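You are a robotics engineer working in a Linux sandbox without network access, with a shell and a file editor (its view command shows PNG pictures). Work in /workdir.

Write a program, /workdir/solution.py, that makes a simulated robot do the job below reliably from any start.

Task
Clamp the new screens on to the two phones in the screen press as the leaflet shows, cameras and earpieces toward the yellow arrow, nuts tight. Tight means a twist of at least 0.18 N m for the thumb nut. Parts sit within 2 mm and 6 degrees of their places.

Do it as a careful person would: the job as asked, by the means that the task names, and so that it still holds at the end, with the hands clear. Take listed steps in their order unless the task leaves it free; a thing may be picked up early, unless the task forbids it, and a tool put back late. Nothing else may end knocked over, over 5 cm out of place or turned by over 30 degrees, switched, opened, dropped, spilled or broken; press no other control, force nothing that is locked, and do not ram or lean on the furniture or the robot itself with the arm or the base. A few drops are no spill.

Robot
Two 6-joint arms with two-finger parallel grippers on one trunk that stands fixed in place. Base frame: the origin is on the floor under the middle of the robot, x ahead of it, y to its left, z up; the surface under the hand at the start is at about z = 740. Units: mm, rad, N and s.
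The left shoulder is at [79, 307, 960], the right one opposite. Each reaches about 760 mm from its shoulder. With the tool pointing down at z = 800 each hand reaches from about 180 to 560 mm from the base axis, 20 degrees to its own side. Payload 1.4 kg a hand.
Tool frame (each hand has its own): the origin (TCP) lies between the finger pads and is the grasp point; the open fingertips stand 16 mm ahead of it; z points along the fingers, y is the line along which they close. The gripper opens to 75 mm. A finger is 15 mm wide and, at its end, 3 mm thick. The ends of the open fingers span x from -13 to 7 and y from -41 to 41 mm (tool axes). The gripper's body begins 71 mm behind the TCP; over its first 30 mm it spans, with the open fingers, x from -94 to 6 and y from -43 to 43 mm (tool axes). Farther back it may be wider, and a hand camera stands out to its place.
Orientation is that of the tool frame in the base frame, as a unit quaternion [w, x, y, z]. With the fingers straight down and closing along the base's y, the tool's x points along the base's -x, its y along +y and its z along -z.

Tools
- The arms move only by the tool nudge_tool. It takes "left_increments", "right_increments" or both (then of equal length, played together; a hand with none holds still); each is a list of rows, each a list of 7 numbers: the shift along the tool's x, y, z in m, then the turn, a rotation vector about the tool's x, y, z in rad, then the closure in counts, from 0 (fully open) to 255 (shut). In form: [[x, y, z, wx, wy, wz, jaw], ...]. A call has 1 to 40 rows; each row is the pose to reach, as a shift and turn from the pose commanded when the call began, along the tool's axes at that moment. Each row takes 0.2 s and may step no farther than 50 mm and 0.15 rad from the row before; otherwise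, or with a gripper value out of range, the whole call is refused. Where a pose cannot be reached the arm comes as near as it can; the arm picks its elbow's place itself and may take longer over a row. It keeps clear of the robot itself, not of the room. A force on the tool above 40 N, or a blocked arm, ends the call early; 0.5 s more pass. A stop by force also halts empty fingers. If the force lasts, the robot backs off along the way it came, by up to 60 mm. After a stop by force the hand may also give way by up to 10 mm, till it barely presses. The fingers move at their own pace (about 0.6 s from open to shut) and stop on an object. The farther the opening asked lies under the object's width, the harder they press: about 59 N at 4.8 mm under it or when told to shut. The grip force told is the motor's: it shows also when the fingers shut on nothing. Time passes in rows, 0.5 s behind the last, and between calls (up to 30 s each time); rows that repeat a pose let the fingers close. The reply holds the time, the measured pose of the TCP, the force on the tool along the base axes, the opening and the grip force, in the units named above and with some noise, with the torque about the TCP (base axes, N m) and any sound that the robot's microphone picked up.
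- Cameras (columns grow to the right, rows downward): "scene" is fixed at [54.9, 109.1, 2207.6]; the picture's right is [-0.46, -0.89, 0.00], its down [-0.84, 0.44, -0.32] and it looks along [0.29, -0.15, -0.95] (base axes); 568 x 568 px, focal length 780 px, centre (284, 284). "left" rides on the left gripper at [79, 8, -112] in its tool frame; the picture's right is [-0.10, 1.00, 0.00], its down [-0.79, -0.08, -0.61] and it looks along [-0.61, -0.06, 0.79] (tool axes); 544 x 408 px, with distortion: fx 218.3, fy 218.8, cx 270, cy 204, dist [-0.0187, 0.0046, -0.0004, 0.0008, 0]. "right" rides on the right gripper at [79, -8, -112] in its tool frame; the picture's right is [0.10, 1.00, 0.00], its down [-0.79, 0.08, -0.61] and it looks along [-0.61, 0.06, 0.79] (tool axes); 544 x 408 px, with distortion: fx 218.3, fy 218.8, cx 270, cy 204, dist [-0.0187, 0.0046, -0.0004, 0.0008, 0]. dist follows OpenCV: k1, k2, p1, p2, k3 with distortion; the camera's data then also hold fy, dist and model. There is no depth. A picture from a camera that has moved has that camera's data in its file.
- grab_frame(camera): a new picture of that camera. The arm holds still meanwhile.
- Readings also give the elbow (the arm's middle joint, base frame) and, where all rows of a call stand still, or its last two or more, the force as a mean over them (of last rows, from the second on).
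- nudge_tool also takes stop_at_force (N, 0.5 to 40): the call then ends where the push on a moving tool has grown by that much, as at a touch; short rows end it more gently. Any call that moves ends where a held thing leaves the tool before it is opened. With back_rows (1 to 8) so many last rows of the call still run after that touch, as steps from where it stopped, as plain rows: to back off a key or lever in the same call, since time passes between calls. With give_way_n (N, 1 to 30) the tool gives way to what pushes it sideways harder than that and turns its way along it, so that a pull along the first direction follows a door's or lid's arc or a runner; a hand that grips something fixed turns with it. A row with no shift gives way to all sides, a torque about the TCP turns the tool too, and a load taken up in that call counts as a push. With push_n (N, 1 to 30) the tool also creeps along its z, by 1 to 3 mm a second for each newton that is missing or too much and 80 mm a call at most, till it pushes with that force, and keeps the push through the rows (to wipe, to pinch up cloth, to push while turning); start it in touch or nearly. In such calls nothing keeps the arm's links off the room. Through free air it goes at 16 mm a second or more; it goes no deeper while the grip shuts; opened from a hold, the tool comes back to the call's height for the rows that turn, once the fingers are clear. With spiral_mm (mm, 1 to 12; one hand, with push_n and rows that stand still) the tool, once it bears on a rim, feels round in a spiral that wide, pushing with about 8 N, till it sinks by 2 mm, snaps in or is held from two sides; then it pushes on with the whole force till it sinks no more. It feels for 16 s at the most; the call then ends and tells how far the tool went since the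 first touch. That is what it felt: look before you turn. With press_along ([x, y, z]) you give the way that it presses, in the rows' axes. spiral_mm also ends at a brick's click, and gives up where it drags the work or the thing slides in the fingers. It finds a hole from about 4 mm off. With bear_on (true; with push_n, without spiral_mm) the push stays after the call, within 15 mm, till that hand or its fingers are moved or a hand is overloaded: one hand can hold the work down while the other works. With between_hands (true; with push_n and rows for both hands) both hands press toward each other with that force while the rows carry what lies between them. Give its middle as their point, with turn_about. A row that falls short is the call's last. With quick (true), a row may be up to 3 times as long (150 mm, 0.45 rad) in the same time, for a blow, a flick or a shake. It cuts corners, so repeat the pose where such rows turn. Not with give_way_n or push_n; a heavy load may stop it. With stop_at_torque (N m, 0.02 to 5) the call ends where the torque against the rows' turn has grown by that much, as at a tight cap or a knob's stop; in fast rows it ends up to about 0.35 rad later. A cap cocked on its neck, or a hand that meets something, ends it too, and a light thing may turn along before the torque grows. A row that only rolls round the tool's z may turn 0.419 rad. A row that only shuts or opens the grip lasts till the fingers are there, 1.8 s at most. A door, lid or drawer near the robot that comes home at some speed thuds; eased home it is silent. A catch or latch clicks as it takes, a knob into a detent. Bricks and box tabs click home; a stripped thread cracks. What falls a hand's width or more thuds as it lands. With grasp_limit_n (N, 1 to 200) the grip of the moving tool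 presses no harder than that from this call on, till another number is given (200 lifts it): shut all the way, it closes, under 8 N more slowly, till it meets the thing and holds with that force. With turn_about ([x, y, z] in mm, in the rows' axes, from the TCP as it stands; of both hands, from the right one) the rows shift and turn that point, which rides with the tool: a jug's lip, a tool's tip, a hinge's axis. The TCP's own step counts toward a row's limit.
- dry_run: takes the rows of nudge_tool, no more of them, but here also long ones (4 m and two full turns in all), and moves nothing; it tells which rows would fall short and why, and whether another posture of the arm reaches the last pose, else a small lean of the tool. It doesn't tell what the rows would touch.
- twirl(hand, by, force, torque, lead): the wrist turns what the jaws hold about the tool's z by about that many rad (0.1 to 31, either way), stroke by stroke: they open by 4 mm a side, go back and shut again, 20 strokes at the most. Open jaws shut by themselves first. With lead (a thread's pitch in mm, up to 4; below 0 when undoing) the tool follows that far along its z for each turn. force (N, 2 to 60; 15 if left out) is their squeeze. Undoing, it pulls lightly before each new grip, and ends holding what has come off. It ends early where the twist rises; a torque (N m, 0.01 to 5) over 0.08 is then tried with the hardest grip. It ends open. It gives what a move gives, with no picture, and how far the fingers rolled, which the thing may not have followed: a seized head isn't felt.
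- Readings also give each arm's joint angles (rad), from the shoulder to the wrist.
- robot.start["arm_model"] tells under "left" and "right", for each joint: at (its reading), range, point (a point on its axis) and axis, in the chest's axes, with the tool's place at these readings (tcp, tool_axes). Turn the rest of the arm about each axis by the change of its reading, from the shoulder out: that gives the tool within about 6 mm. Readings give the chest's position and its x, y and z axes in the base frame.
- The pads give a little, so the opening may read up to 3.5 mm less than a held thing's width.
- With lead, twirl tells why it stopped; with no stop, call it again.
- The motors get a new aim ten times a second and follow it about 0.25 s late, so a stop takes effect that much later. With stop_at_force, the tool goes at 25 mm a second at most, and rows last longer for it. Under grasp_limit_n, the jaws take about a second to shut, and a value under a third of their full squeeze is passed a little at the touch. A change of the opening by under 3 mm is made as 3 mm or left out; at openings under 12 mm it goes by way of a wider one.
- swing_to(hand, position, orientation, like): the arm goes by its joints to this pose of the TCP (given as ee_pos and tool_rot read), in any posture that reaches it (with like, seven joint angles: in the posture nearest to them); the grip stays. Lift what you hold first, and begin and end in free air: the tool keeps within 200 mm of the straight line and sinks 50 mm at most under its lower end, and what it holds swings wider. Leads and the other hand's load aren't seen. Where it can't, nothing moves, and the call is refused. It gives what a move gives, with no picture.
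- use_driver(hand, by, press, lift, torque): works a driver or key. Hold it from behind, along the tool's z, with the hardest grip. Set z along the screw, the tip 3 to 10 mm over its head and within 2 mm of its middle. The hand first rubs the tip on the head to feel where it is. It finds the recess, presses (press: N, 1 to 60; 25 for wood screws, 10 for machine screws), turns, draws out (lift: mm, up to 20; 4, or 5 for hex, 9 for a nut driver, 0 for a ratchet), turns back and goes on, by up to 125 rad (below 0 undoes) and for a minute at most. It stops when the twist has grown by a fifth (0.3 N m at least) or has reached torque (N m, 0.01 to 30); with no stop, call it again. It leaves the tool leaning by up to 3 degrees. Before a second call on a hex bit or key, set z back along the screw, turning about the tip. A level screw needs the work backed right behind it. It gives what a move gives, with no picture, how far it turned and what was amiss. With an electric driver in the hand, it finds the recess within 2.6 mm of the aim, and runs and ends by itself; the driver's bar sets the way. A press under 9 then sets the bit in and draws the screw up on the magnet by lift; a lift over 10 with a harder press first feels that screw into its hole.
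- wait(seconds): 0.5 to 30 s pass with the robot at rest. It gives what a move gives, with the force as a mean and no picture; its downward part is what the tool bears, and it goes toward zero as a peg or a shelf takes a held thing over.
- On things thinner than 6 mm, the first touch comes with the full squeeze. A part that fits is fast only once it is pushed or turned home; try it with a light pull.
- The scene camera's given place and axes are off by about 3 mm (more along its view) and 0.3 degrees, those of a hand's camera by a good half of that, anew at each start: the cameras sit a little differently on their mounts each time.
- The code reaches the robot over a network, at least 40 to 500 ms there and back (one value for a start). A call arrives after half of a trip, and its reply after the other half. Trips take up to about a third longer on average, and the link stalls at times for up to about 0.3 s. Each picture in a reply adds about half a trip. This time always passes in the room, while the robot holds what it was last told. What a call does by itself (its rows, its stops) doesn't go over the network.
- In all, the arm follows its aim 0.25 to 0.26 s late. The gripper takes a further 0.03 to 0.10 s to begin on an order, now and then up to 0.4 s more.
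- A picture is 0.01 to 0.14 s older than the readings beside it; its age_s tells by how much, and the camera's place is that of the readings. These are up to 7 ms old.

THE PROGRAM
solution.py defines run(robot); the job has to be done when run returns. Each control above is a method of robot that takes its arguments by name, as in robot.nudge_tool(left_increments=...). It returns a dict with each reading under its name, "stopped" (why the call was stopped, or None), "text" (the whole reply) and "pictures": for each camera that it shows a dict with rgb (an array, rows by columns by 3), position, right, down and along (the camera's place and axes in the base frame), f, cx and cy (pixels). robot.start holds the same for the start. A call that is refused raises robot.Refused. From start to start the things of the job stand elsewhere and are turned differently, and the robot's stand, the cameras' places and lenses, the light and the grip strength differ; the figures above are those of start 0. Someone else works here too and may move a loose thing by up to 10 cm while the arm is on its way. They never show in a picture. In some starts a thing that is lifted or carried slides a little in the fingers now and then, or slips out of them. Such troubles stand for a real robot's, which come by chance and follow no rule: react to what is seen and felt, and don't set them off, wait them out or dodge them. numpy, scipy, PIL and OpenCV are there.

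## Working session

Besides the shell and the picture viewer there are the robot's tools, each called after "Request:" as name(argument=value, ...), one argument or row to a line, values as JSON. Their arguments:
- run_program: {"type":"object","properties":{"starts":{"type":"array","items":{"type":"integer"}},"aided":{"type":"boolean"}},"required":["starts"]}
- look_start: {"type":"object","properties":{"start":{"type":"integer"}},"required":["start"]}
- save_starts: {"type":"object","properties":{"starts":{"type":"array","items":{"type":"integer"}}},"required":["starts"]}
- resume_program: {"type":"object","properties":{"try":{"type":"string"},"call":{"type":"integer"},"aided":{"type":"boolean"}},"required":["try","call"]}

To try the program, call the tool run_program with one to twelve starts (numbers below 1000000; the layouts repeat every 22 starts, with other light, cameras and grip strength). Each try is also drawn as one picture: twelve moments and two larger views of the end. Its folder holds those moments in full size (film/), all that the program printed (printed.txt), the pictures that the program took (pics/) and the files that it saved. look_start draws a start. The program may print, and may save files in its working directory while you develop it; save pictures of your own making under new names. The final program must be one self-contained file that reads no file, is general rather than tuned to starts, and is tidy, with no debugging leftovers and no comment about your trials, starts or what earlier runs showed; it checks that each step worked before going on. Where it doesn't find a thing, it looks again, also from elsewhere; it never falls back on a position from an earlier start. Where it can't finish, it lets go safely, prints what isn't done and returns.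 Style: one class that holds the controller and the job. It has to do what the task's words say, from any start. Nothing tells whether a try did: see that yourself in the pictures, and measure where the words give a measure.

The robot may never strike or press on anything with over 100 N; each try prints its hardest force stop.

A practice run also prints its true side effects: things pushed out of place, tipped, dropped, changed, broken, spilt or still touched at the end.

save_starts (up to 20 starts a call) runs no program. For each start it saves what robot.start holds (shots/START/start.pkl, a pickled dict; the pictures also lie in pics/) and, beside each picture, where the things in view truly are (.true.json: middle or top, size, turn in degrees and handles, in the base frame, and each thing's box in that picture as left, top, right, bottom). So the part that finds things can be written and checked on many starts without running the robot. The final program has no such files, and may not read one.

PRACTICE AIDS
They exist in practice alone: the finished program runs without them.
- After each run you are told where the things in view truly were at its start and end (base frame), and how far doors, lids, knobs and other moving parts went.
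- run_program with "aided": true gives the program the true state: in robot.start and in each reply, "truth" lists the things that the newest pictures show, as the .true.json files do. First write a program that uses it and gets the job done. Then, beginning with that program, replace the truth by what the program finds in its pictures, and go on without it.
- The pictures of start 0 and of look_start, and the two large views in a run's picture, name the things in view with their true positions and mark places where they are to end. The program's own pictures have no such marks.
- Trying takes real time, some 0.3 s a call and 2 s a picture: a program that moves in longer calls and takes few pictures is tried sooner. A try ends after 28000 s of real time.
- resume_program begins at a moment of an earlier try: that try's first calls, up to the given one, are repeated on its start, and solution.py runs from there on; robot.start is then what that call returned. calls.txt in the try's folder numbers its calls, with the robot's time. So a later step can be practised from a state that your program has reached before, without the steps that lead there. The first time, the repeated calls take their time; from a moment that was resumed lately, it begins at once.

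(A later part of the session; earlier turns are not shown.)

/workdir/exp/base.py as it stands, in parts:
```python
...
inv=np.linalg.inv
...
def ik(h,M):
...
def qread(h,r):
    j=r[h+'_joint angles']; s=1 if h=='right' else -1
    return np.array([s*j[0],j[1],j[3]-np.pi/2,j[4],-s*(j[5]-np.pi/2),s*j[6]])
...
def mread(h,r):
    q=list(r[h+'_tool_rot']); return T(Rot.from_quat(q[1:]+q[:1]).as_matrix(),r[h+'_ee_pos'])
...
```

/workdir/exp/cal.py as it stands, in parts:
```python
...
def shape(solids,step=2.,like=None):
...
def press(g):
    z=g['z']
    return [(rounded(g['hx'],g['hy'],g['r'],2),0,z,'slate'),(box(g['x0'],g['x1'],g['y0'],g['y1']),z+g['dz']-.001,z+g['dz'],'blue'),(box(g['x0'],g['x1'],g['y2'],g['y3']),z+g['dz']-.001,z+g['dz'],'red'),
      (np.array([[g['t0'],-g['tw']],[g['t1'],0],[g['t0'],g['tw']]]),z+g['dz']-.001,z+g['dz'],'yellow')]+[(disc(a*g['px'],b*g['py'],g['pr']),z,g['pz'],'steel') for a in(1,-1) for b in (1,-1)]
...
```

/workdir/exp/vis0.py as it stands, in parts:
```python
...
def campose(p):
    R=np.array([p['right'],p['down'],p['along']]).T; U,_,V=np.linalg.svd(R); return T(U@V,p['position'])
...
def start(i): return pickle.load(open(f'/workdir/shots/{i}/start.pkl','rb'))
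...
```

View /workdir/v/a.png

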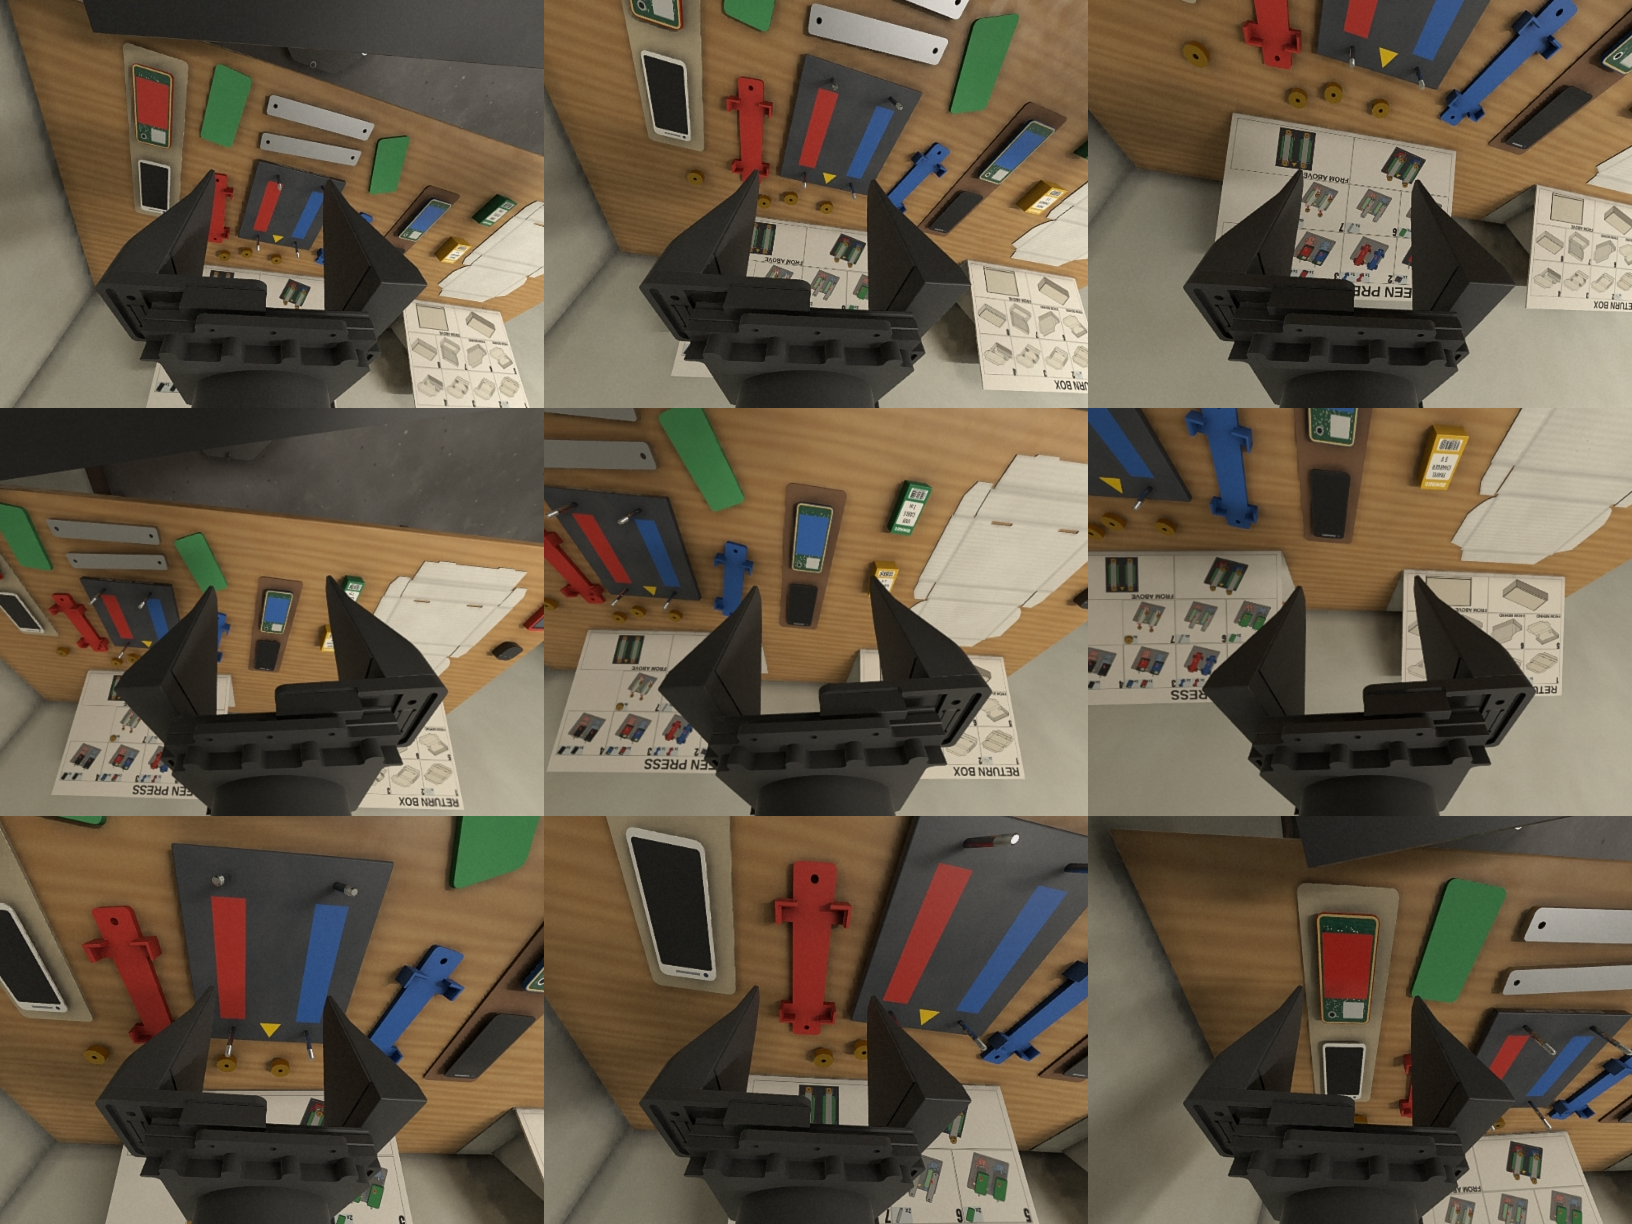

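```bash
cd /workdir && cat exp/e2.py && python3 -c "
from exp.cal import *
XN={h:ex(np.mean([lg(inv(mread(h,start(i)))@campose(start(i)['pictures'][h])) for i in range(22)],0)) for h in ('left','right')}
np.set_printoptions(precision=1,suppress=True,linewidth=200)
for st in (12,):
  L=pickle.load(open(f'runs/006_start{st}/log.pkl','rb'))
  print(L[3]['r']['text']); print({k:v for k,v in L[90]['pic'].items() if k!='rgb'})
  q0=None
  for l in L[:88]:
    qc=ik('right',l['cmd'])[0]; q=qread('right',l['r']); q2=ik('right',mread('right',l['r']))[0]
    if q0 is None: q0=qc
    l['qc']=(qc-q0)*1e3; l['q']=(q2-q0)*1e3
  for j in range(6):
    idx=[i for i in range(1,88) if abs(L[i]['qc'][j]-L[i-1]['qc'][j])>.5]
    print(j,' '.join(f\"{L[i]['qc'][j]:.0f}:{L[i]['q'][j]:.1f}\" for i in idx))
"

```

```text
def run(robot):
    x=X(robot); h='right'
    x.swing('left',pose([250,400,950]))
    c,yaw=x.thing('screen press')
    M=pose(c+[0,0,80],yaw,-5*D); x.swing(h,pose([300,-250,950])); x.go(h,M); q=ik(h,M)[0]; x.rec(h,'init')
    for j in range(6):
        st=[.005,.005,.005,.01,.01,.01][j]
        for d in [1,2,3,4,5,4,3,2,1,0,-1,-2,-3,0]:
            q2=q.copy(); q2[j]+=d*st; x.rows(h,[fk(h,q2)]*2); x.rec(h,f'j{j}')
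    for k in range(3):
        x.last=robot.wait(seconds=5); x.rec(h,'wait')
    for jaw in range(0,256,17):
        x.jaw[h]=jaw; x.rows(h,[x.cmd[h]]*2); x.rec(h,'jaw')
    x.save()
clock: 8.0
left_ee_pos: [252.8, 402.7, 949.9]
left_tool_rot: [-0.001, -0.002, 1.0, 0.007]
left_wrist_force: [2.4, 0.9, 0.3]
left_moment: [0.07, 0.01, 0.05]
left_gripper_width: 75.0
left_grasp_force: 0.0
left_joint angles: [-0.401, -0.047, 0.0, 1.991, 1.194, 1.585, -0.398]
left_elbow: [67.0, 303.0, 1224.0]
right_ee_pos: [388.8, -170.9, 855.2]
right_tool_rot: [-0.043, 0.106, 0.993, 0.001]
right_wrist_force: [-3.1, -0.7, 1.3]
right_moment: [-0.09, 0.05, 0.03]
right_gripper_width: 75.0
right_grasp_force: 0.1
right_joint angles: [0.297, 0.613, 0.0, 1.543, 1.065, 1.534, 0.508]
right_elbow: [224.0, -250.0, 1176.1]
right joints allow a turn about the tool's z of: [1.571, -2.618]
chest position: [0.1, 0.1, 960.0]
chest axes: [[1.0, 0.0, 0.0], [0.0, 1.0, 0.0], [0.0, 0.0, 1.0]]
{'position': array([ 323.3, -165.4,  968.1]), 'right': array([ 0.1,  1. , -0. ]), 'down': array([ 0.8, -0.1,  0.5]), 'along': array([ 0.5, -0.1, -0.8]), 'f': 218.3, 'cx': 270.0, 'cy': 204.0, 'fy': 218.8, 'dist': array([-0.,  0., -0.,  0.,  0.]), 'model': 'radial', 'age_s': 0.042}
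0 5:-2.0 10:5.0 15:11.9 20:15.3 25:22.2 20:19.2 15:19.8 10:15.2 5:9.1 0:4.1 -5:-0.9 -10:-8.3 -15:-12.1 0:-4.8
1 5:-9.5 10:2.5 15:3.8 20:3.9 25:14.8 20:12.7 15:14.6 10:13.1 5:12.5 -0:11.7 -5:11.1 -10:8.5 -15:8.6 -0:9.1
2 5:8.3 10:10.8 15:12.5 20:15.0 25:18.9 20:20.1 15:19.5 10:16.7 5:13.8 0:10.4 -5:-1.1 -10:-1.6 -15:-9.5 0:-2.8
3 10:3.5 20:11.9 30:17.0 40:25.8 50:40.4 40:39.7 30:38.4 20:27.7 10:20.6 -0:10.2 -10:-1.2 -20:-10.9 -30:-18.2 -0:-5.4
4 10:2.0 20:9.5 30:16.6 40:25.6 50:36.3 40:36.3 30:34.5 20:30.1 10:21.8 0:14.6 -10:2.1 -20:-6.1 -30:-15.0 0:-10.5
5 10:3.3 20:15.8 30:27.2 40:37.5 50:38.8 40:38.3 30:35.2 20:27.3 10:19.1 0:11.2 -10:5.7 -20:-11.9 -30:-21.1 0:-5.0
```

```bash
cd /workdir && python3 -c "
from exp.cal import *
XN={h:ex(np.mean([lg(inv(mread(h,start(i)))@campose(start(i)['pictures'][h])) for i in range(22)],0)) for h in ('left','right')}
print(np.std([lg(inv(XN['right'])@inv(mread('right',start(i)))@campose(start(i)['pictures']['right'])) for i in range(22)],0)*[1,1,1,1e3,1e3,1e3])
for st in (12,4):
  L=pickle.load(open(f'runs/006_start{st}/log.pkl','rb'))
  print(L[5]['pic']['right'].tolist(),L[5]['pic']['position'].tolist())
  q0=None; e=[];e2=[]
  for l in L[:88]:
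    qc=ik('right',l['cmd'])[0]; q=qread('right',l['r']); q2=ik('right',campose(l['pic'])@inv(XN['right']))[0]; e.append(q-q2); e2.append(ik('right',mread('right',l['r']))[0]-q2)
    if q0 is None: q0=qc
    l['qc']=(qc-q0)*1e3; l['q']=(q2-q0)*1e3
  print(np.mean(e,0)*1e3,np.std(e,0)*1e3,np.std(e2,0)*1e3)
  for j in range(6):
    idx=[i for i in range(1,88) if abs(L[i]['qc'][j]-L[i-1]['qc'][j])>.5]
    print(j,' '.join(f\"{L[i]['qc'][j]:.0f}:{L[i]['q'][j]:.1f}\" for i in idx))
"

```

```text
[0.16 0.21 0.14 1.18 0.98 1.36]
[0.1047, 0.9945, 0.0027] [318.4, -159.7, 973.9]
[ 0.11 -0.38 -0.37  0.19 -0.52  0.4 ] [0.63 0.69 0.84 0.82 0.71 0.54] [0.57 0.87 1.22 1.14 0.77 0.87]
0 5:-1.6 10:4.3 15:11.1 20:14.8 25:22.5 20:19.9 15:17.9 10:14.7 5:9.6 0:4.6 -5:-1.5 -10:-8.7 -15:-11.6 0:-5.7
1 5:-10.4 10:0.7 15:3.1 20:2.6 25:13.8 20:13.4 15:13.2 10:13.5 5:12.6 -0:12.0 -5:12.0 -10:7.3 -15:7.5 -0:7.7
2 5:7.0 10:9.3 15:11.9 20:17.1 25:19.1 20:19.2 15:18.6 10:17.0 5:12.4 0:8.0 -5:1.5 -10:-0.3 -15:-9.9 0:-2.4
3 10:4.0 20:13.5 30:16.4 40:26.1 50:40.0 40:39.7 30:37.2 20:27.9 10:18.3 -0:9.7 -10:-1.7 -20:-10.5 -30:-19.1 -0:-5.2
4 10:3.7 20:10.3 30:16.4 40:27.0 50:36.5 40:36.2 30:34.5 20:31.4 10:22.7 0:14.4 -10:2.3 -20:-6.3 -30:-14.3 0:-9.1
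5 10:4.2 20:14.8 30:25.5 40:36.9 50:39.4 40:38.9 30:35.1 20:27.9 10:18.8 0:11.2 -10:3.9 -20:-11.3 -30:-20.4 0:-5.2
[0.0673, 0.9977, 0.005] [397.9, -175.3, 964.5]
[-0.69 -1.41  1.75 -1.53  1.47  0.63] [0.62 0.91 1.32 1.06 0.84 0.78] [0.42 1.32 2.31 1.85 0.78 0.87]
0 5:0.1 10:3.7 15:10.9 20:15.6 25:22.1 20:20.2 15:18.1 10:15.3 5:8.6 -0:4.8 -5:1.2 -10:-4.6 -15:-8.6 -0:-3.3
1 5:-6.0 10:-6.7 15:-4.7 20:2.3 25:2.4 20:3.2 15:3.9 10:4.4 5:4.7 0:4.6 -5:4.6 -10:3.3 -15:4.3 0:4.3
2 5:10.8 10:12.4 15:12.0 20:13.6 25:14.5 20:13.7 15:16.9 10:14.6 5:12.9 -0:-2.0 -5:-4.2 -10:-12.5 -15:-18.7 -0:-12.8
3 10:4.9 20:15.0 30:27.5 40:35.5 50:47.3 40:47.2 30:38.4 20:32.5 10:21.2 0:16.7 -10:-1.7 -20:-7.1 -30:-17.2 0:1.7
4 10:0.8 20:7.2 30:14.0 40:26.0 50:35.1 40:34.4 30:31.3 20:24.5 10:16.4 -0:9.3 -10:-3.0 -20:-9.1 -30:-19.4 -0:-10.3
5 10:0.9 20:9.1 30:23.2 40:32.0 50:42.1 40:41.8 30:34.7 20:28.3 10:19.0 0:10.2 -10:3.0 -20:-8.6 -30:-22.8 0:-6.1
```

```bash
mkdir -p /workdir/src && cd /workdir && cat > src/a_head.py <<'EOF'
"""Clamps new screens on to two phones in a screen press.

The arms' readings are off by degrees, so the hand cameras do the measuring: outlines of
the parts are fitted to the pictures, and one Kalman filter joins the fits into a map of
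the parts and a model of each arm's errors. Units are mm, rad and N. Poses are 4 x 4
matrices; a part's x runs along it toward the arrow, and z = 0 is its underside.
"""
import itertools
from types import SimpleNamespace

import cv2
import numpy as np
from numpy.linalg import inv, norm, solve
from scipy.spatial.transform import Rotation

DEG = np.pi / 180

# The press.
PLATE_TOP, POST_TOP, POST_X, BAY_Y = 14.0, 62.7, 80.0, 46.0
RISER = 11.0

# Colours as limits on log(red / green), log(blue / green) and brightness.
WOOD = np.array([140.0, 110.0, 76.0])
COLOURS = {
    "red": ((0.6, -0.5, 5), (9, 0.5, 999)),
    "blue": ((-9, 0.28, 5), (-0.22, 9, 999)),
    "green": ((-9, -0.8, 5), (-0.25, 0.08, 999)),
    "yellow": ((-0.05, -9, 5), (0.6, -0.66, 999)),
    "slate": ((-0.2, -0.17, 18), (0.13, 0.25, 110)),
    "black": ((-0.22, -0.22, 0), (0.2, 0.25, 75)),
    "grey": ((-0.13, -0.18, 40), (0.12, 0.2, 999)),
    "white": ((-0.13, -0.15, 70), (0.12, 0.2, 999)),
    "wood": ((0.12, -0.62, 40), (0.4, -0.2, 999)),
}


def frame(shift=(0, 0, 0), turn=(0, 0, 0)):
    pose = np.eye(4)
    pose[:3, :3] = cv2.Rodrigues(np.array(turn, float))[0]
    pose[:3, 3] = shift
    return pose


def unpack(step):
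    return frame(step[:3], step[3:])


def pack(pose):
    return np.r_[pose[:3, 3], Rotation.from_matrix(pose[:3, :3]).as_rotvec()]


def spin(angle):
    return frame(turn=(0, 0, angle))


def raised(pose, height):
    return frame((0, 0, height)) @ pose


def heading(pose):
    return np.arctan2(pose[1, 0], pose[0, 0])


def apply(pose, points):
    return np.asarray(points) @ pose[:3, :3].T + pose[:3, 3]


def adjoint(pose):
    """Takes a small motion in the pose's own axes to the axes of its parent."""
    matrix = np.zeros((6, 6))
    matrix[:3, :3] = matrix[3:, 3:] = pose[:3, :3]
    matrix[:3, 3:] = np.cross(pose[:3, 3], pose[:3, :3].T).T
    return matrix


def spread(x, y, z, roll, pitch, yaw):
    """Six lengths and angles, the angles given in degrees."""
    return np.array([x, y, z, roll * DEG, pitch * DEG, yaw * DEG])


# The arm: where each joint sits on the link before it, and its axis.
LINKS = [((0, 0, 0), 2), ((20, 0, 0), 1), ((0, 0, 264), 1), ((245, 0, 60), 1), ((74, 0, 0), 2), ((0, 0, 0), 0)]
FLANGE = frame((166.3, 0, -44), (0, np.pi / 2, 0))
UPPER_ARM, FOREARM, STRAIGHT = 264.0, np.hypot(245, 60), np.arctan2(60, 245) - np.pi / 2


def forward(shoulder, joints):
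    """The tool's pose, and the motion that each joint gives (columns, base frame)."""
    pose, origins, axes = frame(shoulder), [], []
    for (shift, axis), angle in zip(LINKS, joints):
        pose = pose @ frame(shift, np.eye(3)[axis] * angle)
        origins.append(pose[:3, 3])
        axes.append(pose[:3, axis])
    return pose @ FLANGE, np.c_[np.cross(origins, axes), axes].T


def inverse(shoulder, pose):
    """Joint angles for a tool pose; the elbow comes out straight where it is too far."""
    wrist = (pose @ inv(FLANGE))[:3, 3] - shoulder
    swing = np.arctan2(wrist[1], wrist[0])
    hand = spin(-swing) @ pose
    side, pitch = np.arcsin(np.clip(hand[1, 2], -1, 1)), np.arctan2(-hand[2, 2], hand[0, 2])
    out, up = norm(wrist[:2]) - 20 - 74 * np.cos(pitch), wrist[2] + 74 * np.sin(pitch)
    bend = np.arccos(np.clip((out**2 + up**2 - UPPER_ARM**2 - FOREARM**2) / (2 * UPPER_ARM * FOREARM), -1, 1))
    lift = np.arctan2(out, up) - np.arctan2(FOREARM * np.sin(bend), UPPER_ARM + FOREARM * np.cos(bend))
    elbow = bend + STRAIGHT
    rest = spin(-side) @ frame(turn=(0, -pitch, 0)) @ hand
    return np.array([swing, lift, elbow, pitch - lift - elbow, side, np.arctan2(rest[2, 1], rest[1, 1])])


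def hand_pose(point, yaw=0.0, lean=0.0):
    """Fingers down, then leaning so that they point forward, then turned about the vertical."""
    return frame(point, (0, 0, yaw)) @ frame(turn=(0, np.pi - lean, 0))


def box(x0, x1, y0, y1):
    (x0, x1), (y0, y1) = sorted((x0, x1)), sorted((y0, y1))
    return np.array([[x0, y0], [x1, y0], [x1, y1], [x0, y1]], float)


def rounded(half_x, half_y, radius):
    corners = np.repeat([(1, 1), (-1, 1), (-1, -1), (1, -1)], 5, axis=0) * [half_x - radius, half_y - radius]
    angles = (np.arange(4)[:, None] + np.linspace(0, 1, 5)).ravel() * np.pi / 2
    return corners + radius * np.c_[np.cos(angles), np.sin(angles)]


def disc(x, y, radius, sides=12):
    angles = np.arange(sides) * 2 * np.pi / sides
    return (x, y) + radius / np.cos(np.pi / sides) * np.c_[np.cos(angles), np.sin(angles)]


def prism(outline, bottom, top, colour=None, hole=False):
    """A convex piece of a part, with points along its upper edge. Without a colour it only hides others."""
    points, along = [], []
    corners = outline[::-1] if hole else outline
    for start, side in zip(corners, np.roll(corners, -1, 0) - corners):
        count = max(1, round(norm(side) ** 0.75 / 1.5))
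        points += [(*(start + side * (i + 0.5) / count), top) for i in range(count)]
        along += [(*(side / norm(side)), 0)] * count
    return SimpleNamespace(outline=outline, bottom=bottom, top=top, colour=colour, hole=hole,
                           points=np.array(points), along=np.array(along))


def mark(outline, height, colour=None):
    return prism(outline, height, height, colour)


def holes(places, radius, height, colour):
    return [prism(disc(x, 0, radius), height, height, colour, hole=True) for x in places]


def press_shape():
    paint = PLATE_TOP + 1
    return [prism(box(-100, 100, -90, 90), 0, PLATE_TOP, "slate"),
            mark(box(-65, 65, 31, 61), paint, "blue"),
            mark(box(-65, 65, -61, -31), paint, "red"),
            mark(np.array([[70, -13.1], [92.3, 0], [70, 13.1]]), paint, "yellow"),
            *[prism(disc(x, y, 3), PLATE_TOP, POST_TOP) for x in (POST_X, -POST_X) for y in (BAY_Y, -BAY_Y)]]


def mould_shape(colour):
    pieces = [prism(rounded(92, 18, 5), 0, 8, colour), *holes((POST_X, -POST_X), 3.5, 8, colour)]
    for x, y in itertools.product((1, -1), repeat=2):
        pieces += [prism(box(45 * x, 63.3 * x, 18 * y, 32.3 * y), 0, 8),
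                   prism(box(45 * x, 63.3 * x, 29.7 * y, 32.3 * y), 8, 21, colour),
                   prism(box(60.7 * x, 63.3 * x, 14 * y, 32.3 * y), 8, 21, colour)]
    return pieces


def phone_shape(colour):
    return [prism(rounded(59, 28, 6.5), 0, 6.4), mark(rounded(56.9, 25.6, 4.1), 6.4, "green"),
            mark(box(-43.2, 24.9, -23.4, 23.4), 6.4, colour), mark(box(29.8, 51.4, -2.8, 20.2), 6.4, "white")]


def screen_shape(colour):
    display = [mark(box(-53.7, 47.7, -25.05, 25.05), 2.7, "black")] if colour == "white" else []
    return [prism(rounded(59, 28, 6.7), 0, 2.7, colour), *display]


def pad_shape():
    return [prism(rounded(59, 28, 7), 0, 7.2, "green")]


def bar_shape():
    return [prism(rounded(92, 15, 5), 0, 10, "grey"), *holes((POST_X, -POST_X), 3.5, 10, "grey")]


def nut_shape():
    return [prism(disc(0, 0, 13.8, 32), 0, 16, "yellow"), *holes((0,), 3, 16, "yellow")]


# A finger's corners in the tool frame (y outward from its pad), and the lines that outline it.
FINGER = np.array([(7, 0, 16), (7, 2.8, 16), (7.1, 7.6, -11.3), (6.9, 23.3, -48.1), (15.6, 17.6, -62),
                   (-7.3, 0, 14.5), (-36, 0, -27), (15, 0, -70)])
FINGER_LINES = [(1, 2, 8), (2, 3, 16), (3, 4, 5), (6, 5, 16)]
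RACK = np.array([(26.8, -30, -74.1), (26.8, 30, -74.1)])


def project(picture, points):
    """Pixels of points given in the camera's frame."""
    x, y = np.moveaxis(points[..., :2] / np.maximum(points[..., 2:], 5), -1, 0)
    k1, k2, p1, p2, k3 = picture.get("dist", np.zeros(5))
    r = np.minimum(x * x + y * y, 4)
    bulge = 1 + r * (k1 + r * (k2 + r * k3)) + 2 * np.clip(p1 * y + p2 * x, -0.01, 0.01)
    return np.stack([picture["f"] * (x * bulge + p2 * r) + picture["cx"] - 0.5,
                     picture.get("fy", picture["f"]) * (y * bulge + p1 * r) + picture["cy"] - 0.5], -1)


def sample(image, pixels, how=cv2.INTER_LINEAR):
    pixels = pixels.astype(np.float32)
    if pixels.ndim == 2:
        return sample(image, pixels[None], how)[0]
    return cv2.remap(image, pixels[..., 0], pixels[..., 1], how)


def limits(colour):
    bounds = np.array(COLOURS[colour], np.float32)
    bounds[:, 2] = np.log(bounds[:, 2] + 2) / 4
    return bounds


def belongs(tints, bounds):
    """How surely (0 to 1) each tint lies within a colour's limits."""
    margin = np.minimum(tints - bounds[..., 0, :], bounds[..., 1, :] - tints)
    return np.clip(0.5 + np.minimum(np.minimum(margin[..., 0], margin[..., 1]), margin[..., 2]) / 0.1, 0, 1)


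def contrast(inner, outer):
    step = norm(inner - outer, axis=-1)
    return step / (step + 0.12 * norm(inner + outer, axis=-1) + 0.005)


def fill(image, pixels, value):
    cv2.fillPoly(image, [np.round(pixels * 8).astype(np.int32)], value, shift=3)


def hull(pixels):
    return cv2.convexHull(pixels.astype(np.float32))[:, 0]


def select(edges, chosen):
    return SimpleNamespace(**{name: values[chosen] for name, values in vars(edges).items()})


EOF
cat > src/b_map.py <<'EOF'
class ScreenPressJob:
    """Finds the parts, drives both arms and stacks the two bays of the press."""

    ARM_ERROR = spread(1.5, 1.5, 1.5, 0.3, 0.3, 0.3)
    PLAY = np.array([2.7, 0, 0, 0, 1.5, 1.0]) * 1e-3

    def __init__(self, robot):
        self.robot, self.reply = robot, robot.start
        self.nodes, self.cov = [], np.zeros((0, 0))
        self.table = self.add_node(None, frame((0, 0, 740)), spread(0, 0, 7, 0.1, 0.1, 0))
        self.arms = [self.add_arm("right", -1), self.add_arm("left", 1)]
        self.things = []
        self.press = self.add_thing("press", press_shape())
        self.phones = [self.add_thing("phone", phone_shape(c), c, RISER) for c in ("blue", "red")]
        self.moulds = [self.add_thing("mould", mould_shape(c), c) for c in ("blue", "red")]
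        self.pads = [self.add_thing("pad", pad_shape()) for _ in range(2)]
        self.screens = [self.add_thing("screen", screen_shape(c), c, RISER) for c in ("white", "black")][::-1]
        self.bars = [self.add_thing("bar", bar_shape()) for _ in range(2)]
        self.nuts = [self.add_thing("nut", nut_shape()) for _ in range(4)]

    # The map: a tree of frames whose errors share one covariance.

    def add_states(self, sigmas):
        first = len(self.cov)
        self.cov = np.pad(self.cov, (0, len(sigmas)))
        self.cov[first:, first:] = np.diag(np.square(sigmas))
        return slice(first, len(self.cov))

    def add_node(self, parent, local, sigmas, arm=None):
        node = SimpleNamespace(number=len(self.nodes), parent=parent, local=local, arm=arm,
                               states=self.add_states(sigmas))
        self.nodes.append(node)
        return node

    def add_arm(self, name, side):
        arm = SimpleNamespace(name=name, side=side, shoulder=np.array([60, 300 * side, 960.0]),
                              errors=np.zeros(12), play=np.zeros(6), gains=None, held=None, jaw=0, command=None,
                              sag=np.zeros(6), band=np.array([3, 14, 9, 11, 12, 7]) * 1e-3)
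        arm.states = self.add_states(np.array([1.5, 2.5, 3, 3, 3, 3, 0, 0.7, 1.5, 3, 3, 3]) * DEG)
        arm.joints = inverse(arm.shoulder, self.read_pose(arm))
        arm.mounts = [inv(self.read_pose(arm)) @ self.camera_pose(self.reply["pictures"][name])]
        arm.tool = self.add_node(None, np.eye(4), self.ARM_ERROR, arm)
        arm.camera = self.add_node(arm.tool, arm.mounts[0], spread(1.8, 1.8, 2.5, 0.15, 0.15, 0.15))
        return arm

    def add_thing(self, kind, pieces, colour="", rest=0.0):
        thing = self.add_node(self.table, np.eye(4), np.zeros(6))
        vars(thing).update(kind=kind, name=f"{colour} {kind}".strip(), pieces=pieces, rest=rest, found=False,
                           size=np.r_[2 * pieces[0].outline.max(0), pieces[0].top])
        self.things.append(thing)
        return thing

    def read_pose(self, arm):
        w, x, y, z = self.reply[f"{arm.name}_tool_rot"]
        return frame(self.reply[f"{arm.name}_ee_pos"], Rotation.from_quat([x, y, z, w]).as_rotvec())

    def opening(self, arm):
        return self.reply[f"{arm.name}_gripper_width"]

    @staticmethod
    def camera_pose(picture):
        axes = np.array([picture["right"], picture["down"], picture["along"]]).T
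        return frame(picture["position"], Rotation.from_matrix(axes).as_rotvec())

    @staticmethod
    def error_terms(arm, joints):
        """How an arm's offsets and its give under its own weight add to its joint angles."""
        pose, motions = forward(arm.shoulder, joints)
        centre = apply(pose, (-44, 0, -130))
        drop = -(motions[2] + np.cross(motions[3:].T, centre)[:, 2]) / 300
        return np.c_[np.eye(6), np.diag(drop - [0, 1, 1, 0, 0, 0])]

    def locate(self, node):
        """A frame's pose in the base frame, and how each state moves it."""
        if node.parent is not None:
            base, jacobian = self.locate(node.parent)
        else:
            base, jacobian = np.eye(4), np.zeros((6, len(self.cov)))
        if node.arm is not None:
            arm = node.arm
            terms = self.error_terms(arm, arm.joints)
            base, motions = forward(arm.shoulder, arm.joints + arm.play + terms @ arm.errors)
            jacobian[:, arm.states] = motions @ terms
        pose = base @ node.local
        jacobian[:, node.states] += adjoint(pose)
        return pose, jacobian

    def pose(self, node):
        return self.locate(node)[0]

    def relate(self, node, other):
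        """The node's pose in the other's frame, and how each state moves it in its own axes."""
        (pose, jacobian), (base, base_jacobian) = self.locate(node), self.locate(other)
        return inv(base) @ pose, adjoint(inv(pose)) @ (jacobian - base_jacobian)

    def attach(self, node, parent):
        change = np.eye(len(self.cov))
        node.local, change[node.states] = self.relate(node, parent)
        node.parent, self.cov = parent, change @ self.cov @ change.T

    def loosen(self, node, sigmas, keep=1.0):
        self.cov[node.states] *= keep
        self.cov[:, node.states] *= keep
        self.cov[node.states, node.states] += np.diag(np.square(sigmas))

    def fuse(self, node, other, information, pull):
        """Takes in a measurement of the node's pose in the other's frame, in information form."""
        before, jacobian = self.relate(node, other)
        link = self.cov @ jacobian.T
        prior = jacobian @ link
        gain = link @ inv(np.eye(6) + information @ prior)
        goal = before @ unpack(jacobian @ gain @ pull)
        for _ in range(2):
            step = link @ solve(prior + 1e-12 * np.eye(6), pack(inv(self.relate(node, other)[0]) @ goal))
            for each in self.nodes:
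                each.local = each.local @ unpack(step[each.states])
            for arm in self.arms:
                arm.errors = arm.errors + step[arm.states]
        self.cov = self.cov - gain @ information @ link.T
        self.cov = (self.cov + self.cov.T) / 2

    def note_joints(self, arm, joints):
        """Takes in new joint readings; the unexplained part of the arm's error fades as it moves."""
        travel = joints - arm.joints
        arm.joints, arm.play = joints, np.clip(arm.play - travel, -self.PLAY, self.PLAY)
        keep = 0.95 * np.exp(-norm(travel) / 0.08)
        arm.tool.local = unpack(keep * pack(arm.tool.local))
        self.loosen(arm.tool, self.ARM_ERROR * np.sqrt(1 - keep**2), keep)

EOF
cat > src/c_see.py <<'EOF'
    # Seeing.

    def take_view(self, arm):
        picture = self.robot.grab_frame(camera=arm.name)["pictures"][arm.name]
        camera = self.camera_pose(picture)
        if len(arm.mounts) < 30:
            arm.mounts.append(inv(self.read_pose(arm)) @ camera)
        self.note_joints(arm, inverse(arm.shoulder, camera @ inv(np.mean(arm.mounts, 0))))
        rgb = np.asarray(picture["rgb"], np.float32)
        if arm.gains is None:
            red, blue = rgb[..., 0] / (rgb[..., 1] + 1), rgb[..., 2] / (rgb[..., 1] + 1)
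            wood = rgb[(red > 1.17) & (red < 1.75) & (blue > 0.4) & (blue < 0.8) & (rgb[..., 1] > 45)]
            arm.gains = WOOD / np.median(wood, 0) if len(wood) > 2000 else None
        if arm.gains is not None:
            rgb = rgb * arm.gains.astype(np.float32)
        smooth = cv2.GaussianBlur(rgb, (0, 0), 0.6)
        logs = np.log(smooth + 6)
        tints = np.dstack([logs[..., 0] - logs[..., 1], logs[..., 2] - logs[..., 1], np.log(smooth.mean(2) + 2) / 4])
        return SimpleNamespace(arm=arm, picture=picture, light=(rgb / 255) ** 2.2, tints=tints,
                               free=self.free_pixels(arm, picture), fits={})

    def free_pixels(self, arm, picture):
        """Marks the pixels that the gripper does not cover."""
        tool = inv(arm.camera.local)
        free = np.zeros(picture["rgb"].shape[:2], np.uint8)
        free[1:-1, 1:-1] = 1
        for side in (1, -1):
            finger = (FINGER + (0, self.opening(arm) / 2, 0)) * (1, side, 1)
            fill(free, hull(project(picture, apply(tool, finger))), 0)
        a, b = project(picture, apply(tool, RACK))
        a, b = 3 * a - 2 * b, 3 * b - 2 * a
        fill(free, np.array([a, b, b + (0, 999), a + (0, 999)]), 0)
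        return cv2.erode(free, np.ones((7, 7), np.uint8))

    def draw_labels(self, view):
        """Paints the known pieces from the lowest up; gives their numbers as a picture, and the pieces."""
        camera = inv(self.pose(view.arm.camera))
        poses = [(thing, self.pose(thing)) for thing in self.things if thing.found]
        order = sorted(((thing, piece, pose) for thing, pose in poses for piece in thing.pieces),
                       key=lambda entry: entry[2][2, 3] + entry[1].top)
        labels = np.zeros(view.free.shape, np.uint8)
        for number, (_, piece, pose) in enumerate(order, 1):
            top = np.r_[piece.points, np.c_[piece.outline, np.full(len(piece.outline), piece.top)]]
            points = apply(camera @ pose, np.r_[top, top - (0, 0, piece.top - piece.bottom)])
            points = points[points[:, 2] > 15]
            if len(points) > 2:
                fill(labels, hull(project(view.picture, points)), number)
        return labels, order

    @staticmethod
    def trace(view, pose, points, along):
        """Pixels of edge points, and the outward direction at each."""
        pixels = project(view.picture, apply(pose, points))
        tangent = project(view.picture, apply(pose, points + 0.05 * along)) - pixels
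        return pixels, tangent[:, ::-1] * (-1, 1) / (norm(tangent, axis=1, keepdims=True) + 1e-12)

    def visible_edges(self, view, thing, drawing):
        """The edge points of a thing that should show, and their share of its outline."""
        labels, order = drawing
        pose = self.relate(thing, view.arm.camera)[0]
        colours = np.array([""] + [piece.colour or "" for _, piece, _ in order])
        rows, shown, total = [], 0, 0
        for number, (owner, piece, _) in enumerate(order, 1):
            if owner is not thing or piece.colour is None:
                continue
            under = piece.points - (0, 0, piece.top - piece.bottom)
            pixels, out = self.trace(view, pose, piece.points, piece.along)
            lower = project(view.picture, apply(pose, under))
            wall = ((lower - pixels) * out).sum(1)
            for points, at, is_top in ((piece.points, pixels, True), (under, lower, False)):
                inner, outer = (sample(labels, at + step * out, cv2.INTER_NEAREST) for step in (-1.5, 2))
                seen = (sample(view.free, at, cv2.INTER_NEAREST) > 0) & (apply(pose, points)[:, 2] > 25)
                seen &= (inner <= number) & (outer <= number)
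                blends = (colours[outer] == piece.colour) & (outer != number) & (not piece.hole)
                if is_top:
                    shown, total = shown + seen.sum(), total + len(seen)
                    crease = wall > 2.2
                    seen &= (wall <= 0) if piece.colour == "black" else crease | ~blends
                    noise = 1 + 2 * np.where(crease, 0.1, np.maximum(wall - 0.2, 0))
                else:
                    crease, sharp = np.zeros(len(wall), bool), piece.colour == "black"
                    seen &= (wall > (0 if sharp else 2.2)) & ~blends & (piece.bottom == 0)
                    noise = np.full(len(wall), 1.5 if sharp or thing is view.arm.held else 4.0)
                beyond = np.where(crease, 1, 0 if piece.hole else -1)
                bounds = np.tile(limits(piece.colour), (len(wall), 1, 1))
                rows.append([values[seen] for values in (points, piece.along, noise, beyond, bounds)])
        names = ("points", "along", "noise", "beyond", "bounds")
        return SimpleNamespace(**{n: np.concatenate(v) for n, v in zip(names, zip(*rows))}), shown / total

    @staticmethod
    def edge_score(edges, light_in, light_out, like_in, like_out):
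        """How well pairs of pixels on either side of a line suit each edge point."""
        beyond = edges.beyond[:, None]
        outside = np.where(beyond > 0, 0.3 + 0.7 * like_out, np.where(beyond < 0, 1 - 0.55 * like_out, 0.8))
        return contrast(light_in, light_out) * (0.1 + 0.9 * like_in) * outside

    def best_shift(self, view, edges, pose, reach):
        """Slides the whole outline over the picture; gives the edge points where it suits best."""
        pixels, out = self.trace(view, pose, edges.points, edges.along)
        steps = np.arange(-(reach // 2), reach // 2 + 1) * 2.0
        shifts = np.stack(np.meshgrid(steps, steps), -1).reshape(-1, 2)
        few = slice(None, None, 1 + len(pixels) // 90)
        some = select(edges, few)
        sides = [(pixels + step * out)[few, None] + shifts for step in (-1.7, 1.7)]
        score = self.edge_score(some, *[sample(view.light, at) for at in sides],
                                *[belongs(sample(view.tints, at), some.bounds[:, None]) for at in sides])
        score = np.where(sample(view.free, sides[0], cv2.INTER_NEAREST) > 0, score, 0.2)
        best = shifts[np.argmax(score.mean(0) * (1 - 0.1 * (norm(shifts, axis=1) / reach) ** 2))]
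        return pixels + best, out, np.ones(len(pixels), bool)

    def match_edges(self, view, edges, pose, reach):
        """Seeks each edge point's edge along its normal, to a fraction of a pixel."""
        pixels, out = self.trace(view, pose, edges.points, edges.along)
        steps = np.arange(-reach - 2, reach + 2.1, 0.5)
        line = pixels[:, None] + steps[:, None] * out[:, None]
        light = sample(view.light, line, cv2.INTER_CUBIC)
        like = belongs(sample(view.tints, line), edges.bounds[:, None])
        slope = norm(light[:, 4:] + light[:, 3:-1] - light[:, 1:-3] - light[:, :-4], axis=2)
        before, here, after = slope[:, 1:-3], slope[:, 2:-2], slope[:, 3:-1]
        score = self.edge_score(edges, light[:, 1:-7], light[:, 7:-1], like[:, 1:-7], like[:, 7:-1])
        score *= (here >= before) & (here >= after) & (here >= slope[:, :-4]) & (here >= slope[:, 4:])
        at = np.arange(len(pixels)), np.argmax(score * np.exp(-0.7 * (steps[4:-4] / reach) ** 2), 1)
        bend = np.minimum(before[at] - 2 * here[at] + after[at], -1e-9)
        offset = steps[4:-4][at[1]] + np.clip(0.25 * (before[at] - after[at]) / bend, -0.3, 0.3)
        found = pixels + offset[:, None] * out
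        return found, out, (score[at] > 0.15) & (sample(view.free, found, cv2.INTER_NEAREST) > 0)

    def fit(self, view, edges, start, prior):
        """Fits a pose to the edges. A seventh unknown lets all edges seem a little swollen."""
        def misses(pose, found, out):
            points = apply(pose, edges.points)
            ray = points[:, :2] / points[:, 2:]
            push = np.c_[out, -(out * ray).sum(1)] * view.picture["f"] / points[:, 2:] @ pose[:3, :3]
            return (((found - project(view.picture, points)) * out).sum(1),
                    np.c_[push, np.cross(edges.points, push), np.ones(len(push))])

        slopes = misses(start, *self.trace(view, start, edges.points, edges.along))[1][:, :6]
        doubt = np.sqrt(np.median(((slopes @ prior) * slopes).sum(1)))
        stiffness = np.diag(np.full(7, 1 / 0.15**2))
        stiffness[:6, :6] = inv(prior)
        state = np.zeros(7)
        for reach in (None, 7, 4, 2.5, 1.5, 1.5):
            pose = start @ unpack(state[:6])
            found, out, good = (self.match_edges(view, edges, pose, reach) if reach
                                else self.best_shift(view, edges, pose, np.clip(2.5 * doubt, 6, 30)))
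            scale = (reach or 12) / 4 * edges.noise
            for _ in range(3):
                miss, slopes = misses(start @ unpack(state[:6]), found, out)
                miss -= state[6]
                weights = good / (scale**2 + miss**2) / (1 + len(miss) / 100)
                information = slopes.T @ (slopes * weights[:, None])
                pull = slopes.T @ (weights * miss) + information @ state
                state = solve(information + stiffness, pull)
        swell = information[:6, 6] / (information[6, 6] + stiffness[6, 6])
        return SimpleNamespace(information=information[:6, :6] - np.outer(swell, information[6, :6]),
                               pull=pull[:6] - swell * pull[6], step=state[:6], strain=state @ stiffness @ state,
                               quality=np.average(good & (np.abs(miss) < 0.6 * edges.noise), weights=1 / edges.noise))

    def measure(self, view, thing, drawing, slack):
        """Fits a thing near where the map has it, or gives None if too little of it shows."""
        edges, share = self.visible_edges(view, thing, drawing)
        if len(edges.points) < 15 or share < 0.15:
            return None
        start, jacobian = self.relate(thing, view.arm.camera)
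        tight = jacobian @ self.cov @ jacobian.T
        loose = tight + np.diag(np.square(slack))
        fit = self.fit(view, edges, start, loose)
        gains = [fit.pull @ cov @ solve(np.eye(6) + fit.information @ cov, fit.pull) for cov in (loose, tight)]
        fit.share, fit.moved = share, gains[0] - gains[1] > 20
        return fit

    def track(self, view, first=()):
        """Refits the known things that are in view, the given ones and the nearest ones first."""
        drawing = self.draw_labels(view)
        eye = self.pose(view.arm.tool)[:3, 3]
        others = sorted((thing for thing in self.things if thing.found and thing not in first),
                        key=lambda thing: norm(self.pose(thing)[:3, 3] - eye) - thing.size[:2].sum())
        for thing in [*first, *others]:
            if len(view.fits) >= len(first) + 5:
                break
            slack = spread(3, 1, 2, 3, 5, 2) if thing is view.arm.held else spread(4, 4, 0.3, 0.2, 0.2, 3)
            fit = self.measure(view, thing, drawing, slack)
            if fit is None or fit.quality < 0.55 or fit.strain > 45 or (fit.moved and fit.share < 0.4):
                continue
            self.loosen(thing, slack if fit.moved else slack / 40)
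            self.fuse(thing, view.arm.camera, fit.information, fit.pull)
            view.fits[thing.number] = fit
            if norm(fit.step[:3]) > 1:
                drawing = self.draw_labels(view)

    def fit_fingers(self, view):
        """Measures where the camera sits on the hand from the outline of the open fingers."""
        arm, points, along = view.arm, [], []
        for side, (a, b, count) in itertools.product((1, -1), FINGER_LINES):
            a, b = (FINGER[[a, b]] + (0, self.opening(arm) / 2, 0)) * (1, side, 1)
            points += [a + (b - a) * share for share in np.linspace(0.1, 0.9, count)]
            along += [side * (a - b) / norm(a - b)] * count
        edges = SimpleNamespace(points=np.array(points), along=np.array(along), noise=np.full(len(points), 1.5),
                                beyond=np.full(len(points), -1), bounds=np.tile(limits("black"), (len(points), 1, 1)))
        whole = SimpleNamespace(**{**vars(view), "free": np.ones_like(view.free)})
        start, jacobian = self.relate(arm.tool, arm.camera)
        fit = self.fit(whole, edges, start, jacobian @ self.cov @ jacobian.T + np.diag([1, 1, 1, 0, 0, 0]))
        if fit.quality > 0.6:
            self.fuse(arm.tool, arm.camera, fit.information, fit.pull)
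            view.free = self.free_pixels(arm, view.picture)
        return fit

    def candidates(self, view, thing, rest):
        """Poses on the table at which the thing's colours, seen from above, suit the picture."""
        cell, half = 3.0, int(norm(thing.size[:2]) / 6) + 5
        ground = np.stack(np.meshgrid(np.arange(100, 820, cell), np.arange(-720, 600, cell), rest + thing.size[2]), -1)
        ground = ground[:, :, 0]
        points = apply(self.relate(self.table, view.arm.camera)[0], ground)
        pixels = project(view.picture, points)
        seen = (sample(view.free, pixels, cv2.INTER_NEAREST) > 0) & (points[..., 2] > 25)
        seen &= norm(points, axis=2) < 560
        if not seen.any():
            return []
        window = np.ix_(seen.any(1), seen.any(0))
        ground, seen, tints = ground[window], seen[window], sample(view.tints, pixels[window])
        colours = sorted({piece.colour for piece in thing.pieces} - {None, "slate"})
        maps = [np.where(seen, belongs(tints, limits(colour)), 0.3).astype(np.float32) for colour in colours]
        yaws = np.arange(0, {"nut": 1, "press": 360, "phone": 360}.get(thing.kind, 180), 6) * DEG
        scores = np.zeros((len(yaws), *seen.shape), np.float32)
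        for score, yaw in zip(scores, yaws):
            plan = np.zeros((2 * half + 1,) * 2, np.uint8)
            for piece in thing.pieces:
                if piece.colour in colours:
                    fill(plan, piece.outline @ spin(yaw)[:2, :2].T / cell + half, colours.index(piece.colour) + 1)
            areas = [(plan == number + 1).astype(np.float32) for number in range(len(colours))]
            weights = np.sqrt([area.sum() for area in areas])
            for area, like, weight in zip(areas, maps, weights / weights.sum()):
                ring = cv2.dilate(area, np.ones((5, 5))) - area
                score += weight * cv2.filter2D(like, -1, area / max(area.sum(), 1) - ring / max(ring.sum(), 1))
        best, poses = scores.max(0), []
        while len(poses) < 6 and best.max() > 0.35:
            at = np.unravel_index(best.argmax(), best.shape)
            poses.append(frame((*ground[at][:2], rest), (0, 0, yaws[scores[:, at[0], at[1]].argmax()])))
            best[norm(ground - ground[at], axis=2) < 0.8 * thing.size[1]] = 0
        return poses + [pose @ spin(np.pi) for pose in poses if thing.name == "white screen"]

    def taken(self, pose):
        """Whether a pose on the table lies within a thing that is already known."""
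        point = (self.pose(self.table) @ pose)[:3, 3]
        return any(thing.found and thing.parent is self.table
                   and (np.abs(apply(inv(self.pose(thing)), point)[:2]) < thing.size[:2] / 2 + 3).all()
                   for thing in self.things)

    def search(self, view, thing, rests):
        """Seeks a thing anywhere in a view, and puts it on the map if its outline fits."""
        def suppose(pose):
            thing.parent, thing.local, thing.found = self.table, pose, True
            self.loosen(thing, spread(6, 6, 0.3, 0.2, 0.2, 4), keep=0)

        trials = []
        for pose in [pose for rest in rests for pose in self.candidates(view, thing, rest) if not self.taken(pose)]:
            suppose(pose)
            fit = self.measure(view, thing, self.draw_labels(view), np.zeros(6))
            if fit is not None and fit.share > 0.65 and fit.quality > 0.65 and fit.strain < 30:
                trials.append((fit, pose))
            self.debug(thing, pose, fit)
        thing.found = False
        if trials:
            fit, pose = max(trials, key=lambda trial: trial[0].quality)
            suppose(pose)
            self.fuse(thing, view.arm.camera, fit.information, fit.pull)
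            view.fits[thing.number] = fit
        return thing.found

    def debug(self, *a):
        pass

EOF
cat > exp/t1.py <<'EOF'
import sys,pickle,time,json
src=''.join(open(f'/workdir/src/{n}.py').read() for n in ('a_head','b_map','c_see')); open('/tmp/m.py','w').write(src); sys.path.insert(0,'/tmp')
from m import *
np.set_printoptions(precision=2,suppress=True,linewidth=170)
def overlay(job,view,sc=2):
    im=cv2.resize(np.ascontiguousarray(view.picture['rgb']),None,fx=sc,fy=sc,interpolation=cv2.INTER_CUBIC); dr=job.draw_labels(view)
    for t in job.things:
        if not t.found: continue
        e,_=job.visible_edges(view,t,dr)
        if len(e.points)==0: continue
        M=job.relate(t,view.arm.camera)[0]; uv,_=job.trace(view,M,e.points,e.along); f,o,g=job.match_edges(view,e,M,1.5)
        for a,b,gg in zip(uv,f,g):
            x,y=np.round((a+.5)*sc-.5).astype(int); im[y:y+2,x:x+2]=(0,255,0) if gg and norm(a-b)<.6 else (255,255,0) if gg else (255,0,255)
    return im
class Fake:
    def grab_frame(s,camera): return {'pictures':{camera:s.pic}}
if __name__=='__main__':
  for st in map(int,sys.argv[1].split(',')):
    L=pickle.load(open(f'/workdir/runs/007_start{st}/log.pkl','rb'))
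    rb=Fake(); rb.start=pickle.load(open(f'/workdir/shots/{st}/start.pkl','rb')); tr=json.load(open(f'/workdir/shots/{st}/pics/000_scene.true.json'))['things']
    job=ScreenPressJob(rb); ims=[]
    if len(sys.argv)>2: job.debug=lambda t,p,f:print('     ',t.name,p[:2,3],f and f'{f.share:.2f} {f.quality:.2f} {f.strain:.0f}')
    for k in [1,0,2,9,8,10]+[k for k in range(len(L)) if k not in (0,1,2,8,9,10)]:
        l=L[k]; t0=time.time(); arm=job.arms[l['h']=='left']; rb.pic=l['pic']; job.reply=l['r']; v=job.take_view(arm); ff=job.fit_fingers(v); job.track(v); t1=time.time()
        for t in job.things:
            if not t.found and (t is job.press or job.press.found): job.search(v,t,[t.rest])
        print(st,k,f'{t1-t0:.2f} {time.time()-t1:.1f}s fing {ff.quality:.2f}',' '.join(f"{''.join(w[:3] for w in job.nodes[n].name.split())}:{f.quality:.2f}/{f.strain:.0f}{'M'*int(f.moved)}" for n,f in v.fits.items()))
        ims.append(overlay(job,v)); cv2.imwrite(f'/workdir/v/o{st}_{k}.png',ims[-1][...,::-1])
    out=[]
    for t in job.things:
        if not t.found: out.append(t.name+' MISSING'); continue
        M=job.pose(t); u=min(tr,key=lambda u:norm(np.array(u['centre'][:2])-M[:2,3])); out.append(f"{t.name}{'' if t.kind in u['name'] else '??'}{np.round(M[:3,3]-[*u['centre'][:2],u['foot_top_z'][0]],1).tolist()}{(heading(M)/DEG-u['yaw']-90+180)%360-180:.0f}")
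    print(' '.join(out)); print([a.errors/DEG for a in job.arms],[a.camera.local[:3,3]-a.mounts[0][:3,3] for a in job.arms])
EOF
python3 -m exp.t1 3
```

```text
3 1 0.03 2.1s fing 0.82 pre:0.89/5 pad:0.94/1 whiscr:1.00/0 bar:1.00/13 nut:1.00/0 nut:1.00/0 nut:0.99/1 nut:0.95/1
3 0 0.06 1.2s fing 0.78 pre:0.92/2 bar:1.00/2 pad:1.00/0 whiscr:0.98/1 nut:0.95/0 redpho:0.71/7 pad:1.00/0 bar:1.00/0
3 2 0.06 0.6s fing 0.94 pre:0.92/2 nut:0.97/0 nut:0.90/0 nut:0.96/0 nut:0.92/0 blumou:0.79/1 blascr:0.86/1
3 9 0.09 0.5s fing 0.84 pre:0.89/2 pad:0.98/0 blumou:0.76/0 blascr:0.73/1 bar:0.95/0 blupho:0.72/6
3 8 0.07 0.1s fing 0.86 pre:0.92/1 pad:1.00/0 blupho:0.66/2 bar:0.97/0 bar:0.95/0
3 10 0.07 0.1s fing 0.94 pre:0.93/1 blupho:0.92/2 blumou:0.87/2 blascr:0.78/0 nut:0.90/0
3 3 0.07 0.1s fing 0.84 pre:0.90/5 blumou:0.85/0 pad:0.98/0 whiscr:0.85/0 nut:0.93/1
3 4 0.08 0.1s fing 0.80 pre:0.82/4 whiscr:1.00/0 blumou:0.82/0 nut:0.89/0 nut:0.93/0 redmou:0.94/2
3 5 0.08 0.0s fing 0.78 redpho:0.88/1 pre:0.90/1 pad:0.92/2 whiscr:1.00/0 bar:0.94/0
3 6 0.08 0.0s fing 0.73 pre:0.77/3 whiscr:1.00/0 redmou:0.91/0 redpho:0.84/2 nut:0.96/0
3 7 0.08 0.0s fing 0.76 pre:0.96/3 bar:1.00/0 bar:0.94/0 pad:0.90/1 blumou:0.83/0
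3 11 0.09 0.0s fing 0.88 pre:0.91/3 blumou:0.84/1 blascr:0.94/19M redmou:0.78/0 nut:0.73/1
3 12 0.06 0.0s fing 0.84 blascr:0.83/4 blumou:0.78/6
3 13 0.08 0.0s fing 0.82 blupho:0.85/2 pre:0.89/1 blumou:0.85/0 blascr:0.81/1 pad:0.99/0
3 14 0.08 0.0s fing 0.58 pre:0.94/4 pad:1.00/1 bar:0.89/0 bar:0.94/0 blumou:0.79/0
press[-1.0, -5.0, -3.6]-1 blue phone[3.5, -3.7, -3.8]-1 red phone[-5.0, -3.0, -2.8]-1 blue mould[1.2, -5.7, -3.3]179 red mould[-2.8, -4.7, -2.5]179 pad[1.1, -2.6, -3.2]-1 pad[-4.1, -1.3, -2.6]179 white screen[-4.3, -4.7, -2.6]-0 black screen[4.3, -7.1, -3.2]179 bar[-1.7, -2.8, -2.8]-0 bar[-1.3, -2.0, -2.7]-1 nut[-2.2, -6.6, -2.9]46 nut[-4.7, -7.2, -2.4]-28 nut[-1.5, -7.3, -3.1]128 nut[-3.0, -7.3, -2.7]1
[array([-1.16,  1.48, -1.28,  1.85,  1.11,  1.8 ,  0.  , -0.3 , -0.1 ,  2.75, -0.02,  0.  ]), array([-0.93,  0.2 ,  0.15, -1.57,  0.97,  0.83,  0.  ,  0.17, -0.46,  1.63,  0.29, -0.  ])] [array([ 0.49, -1.32,  2.37]), array([-1.78, -0.15,  1.19])]
```

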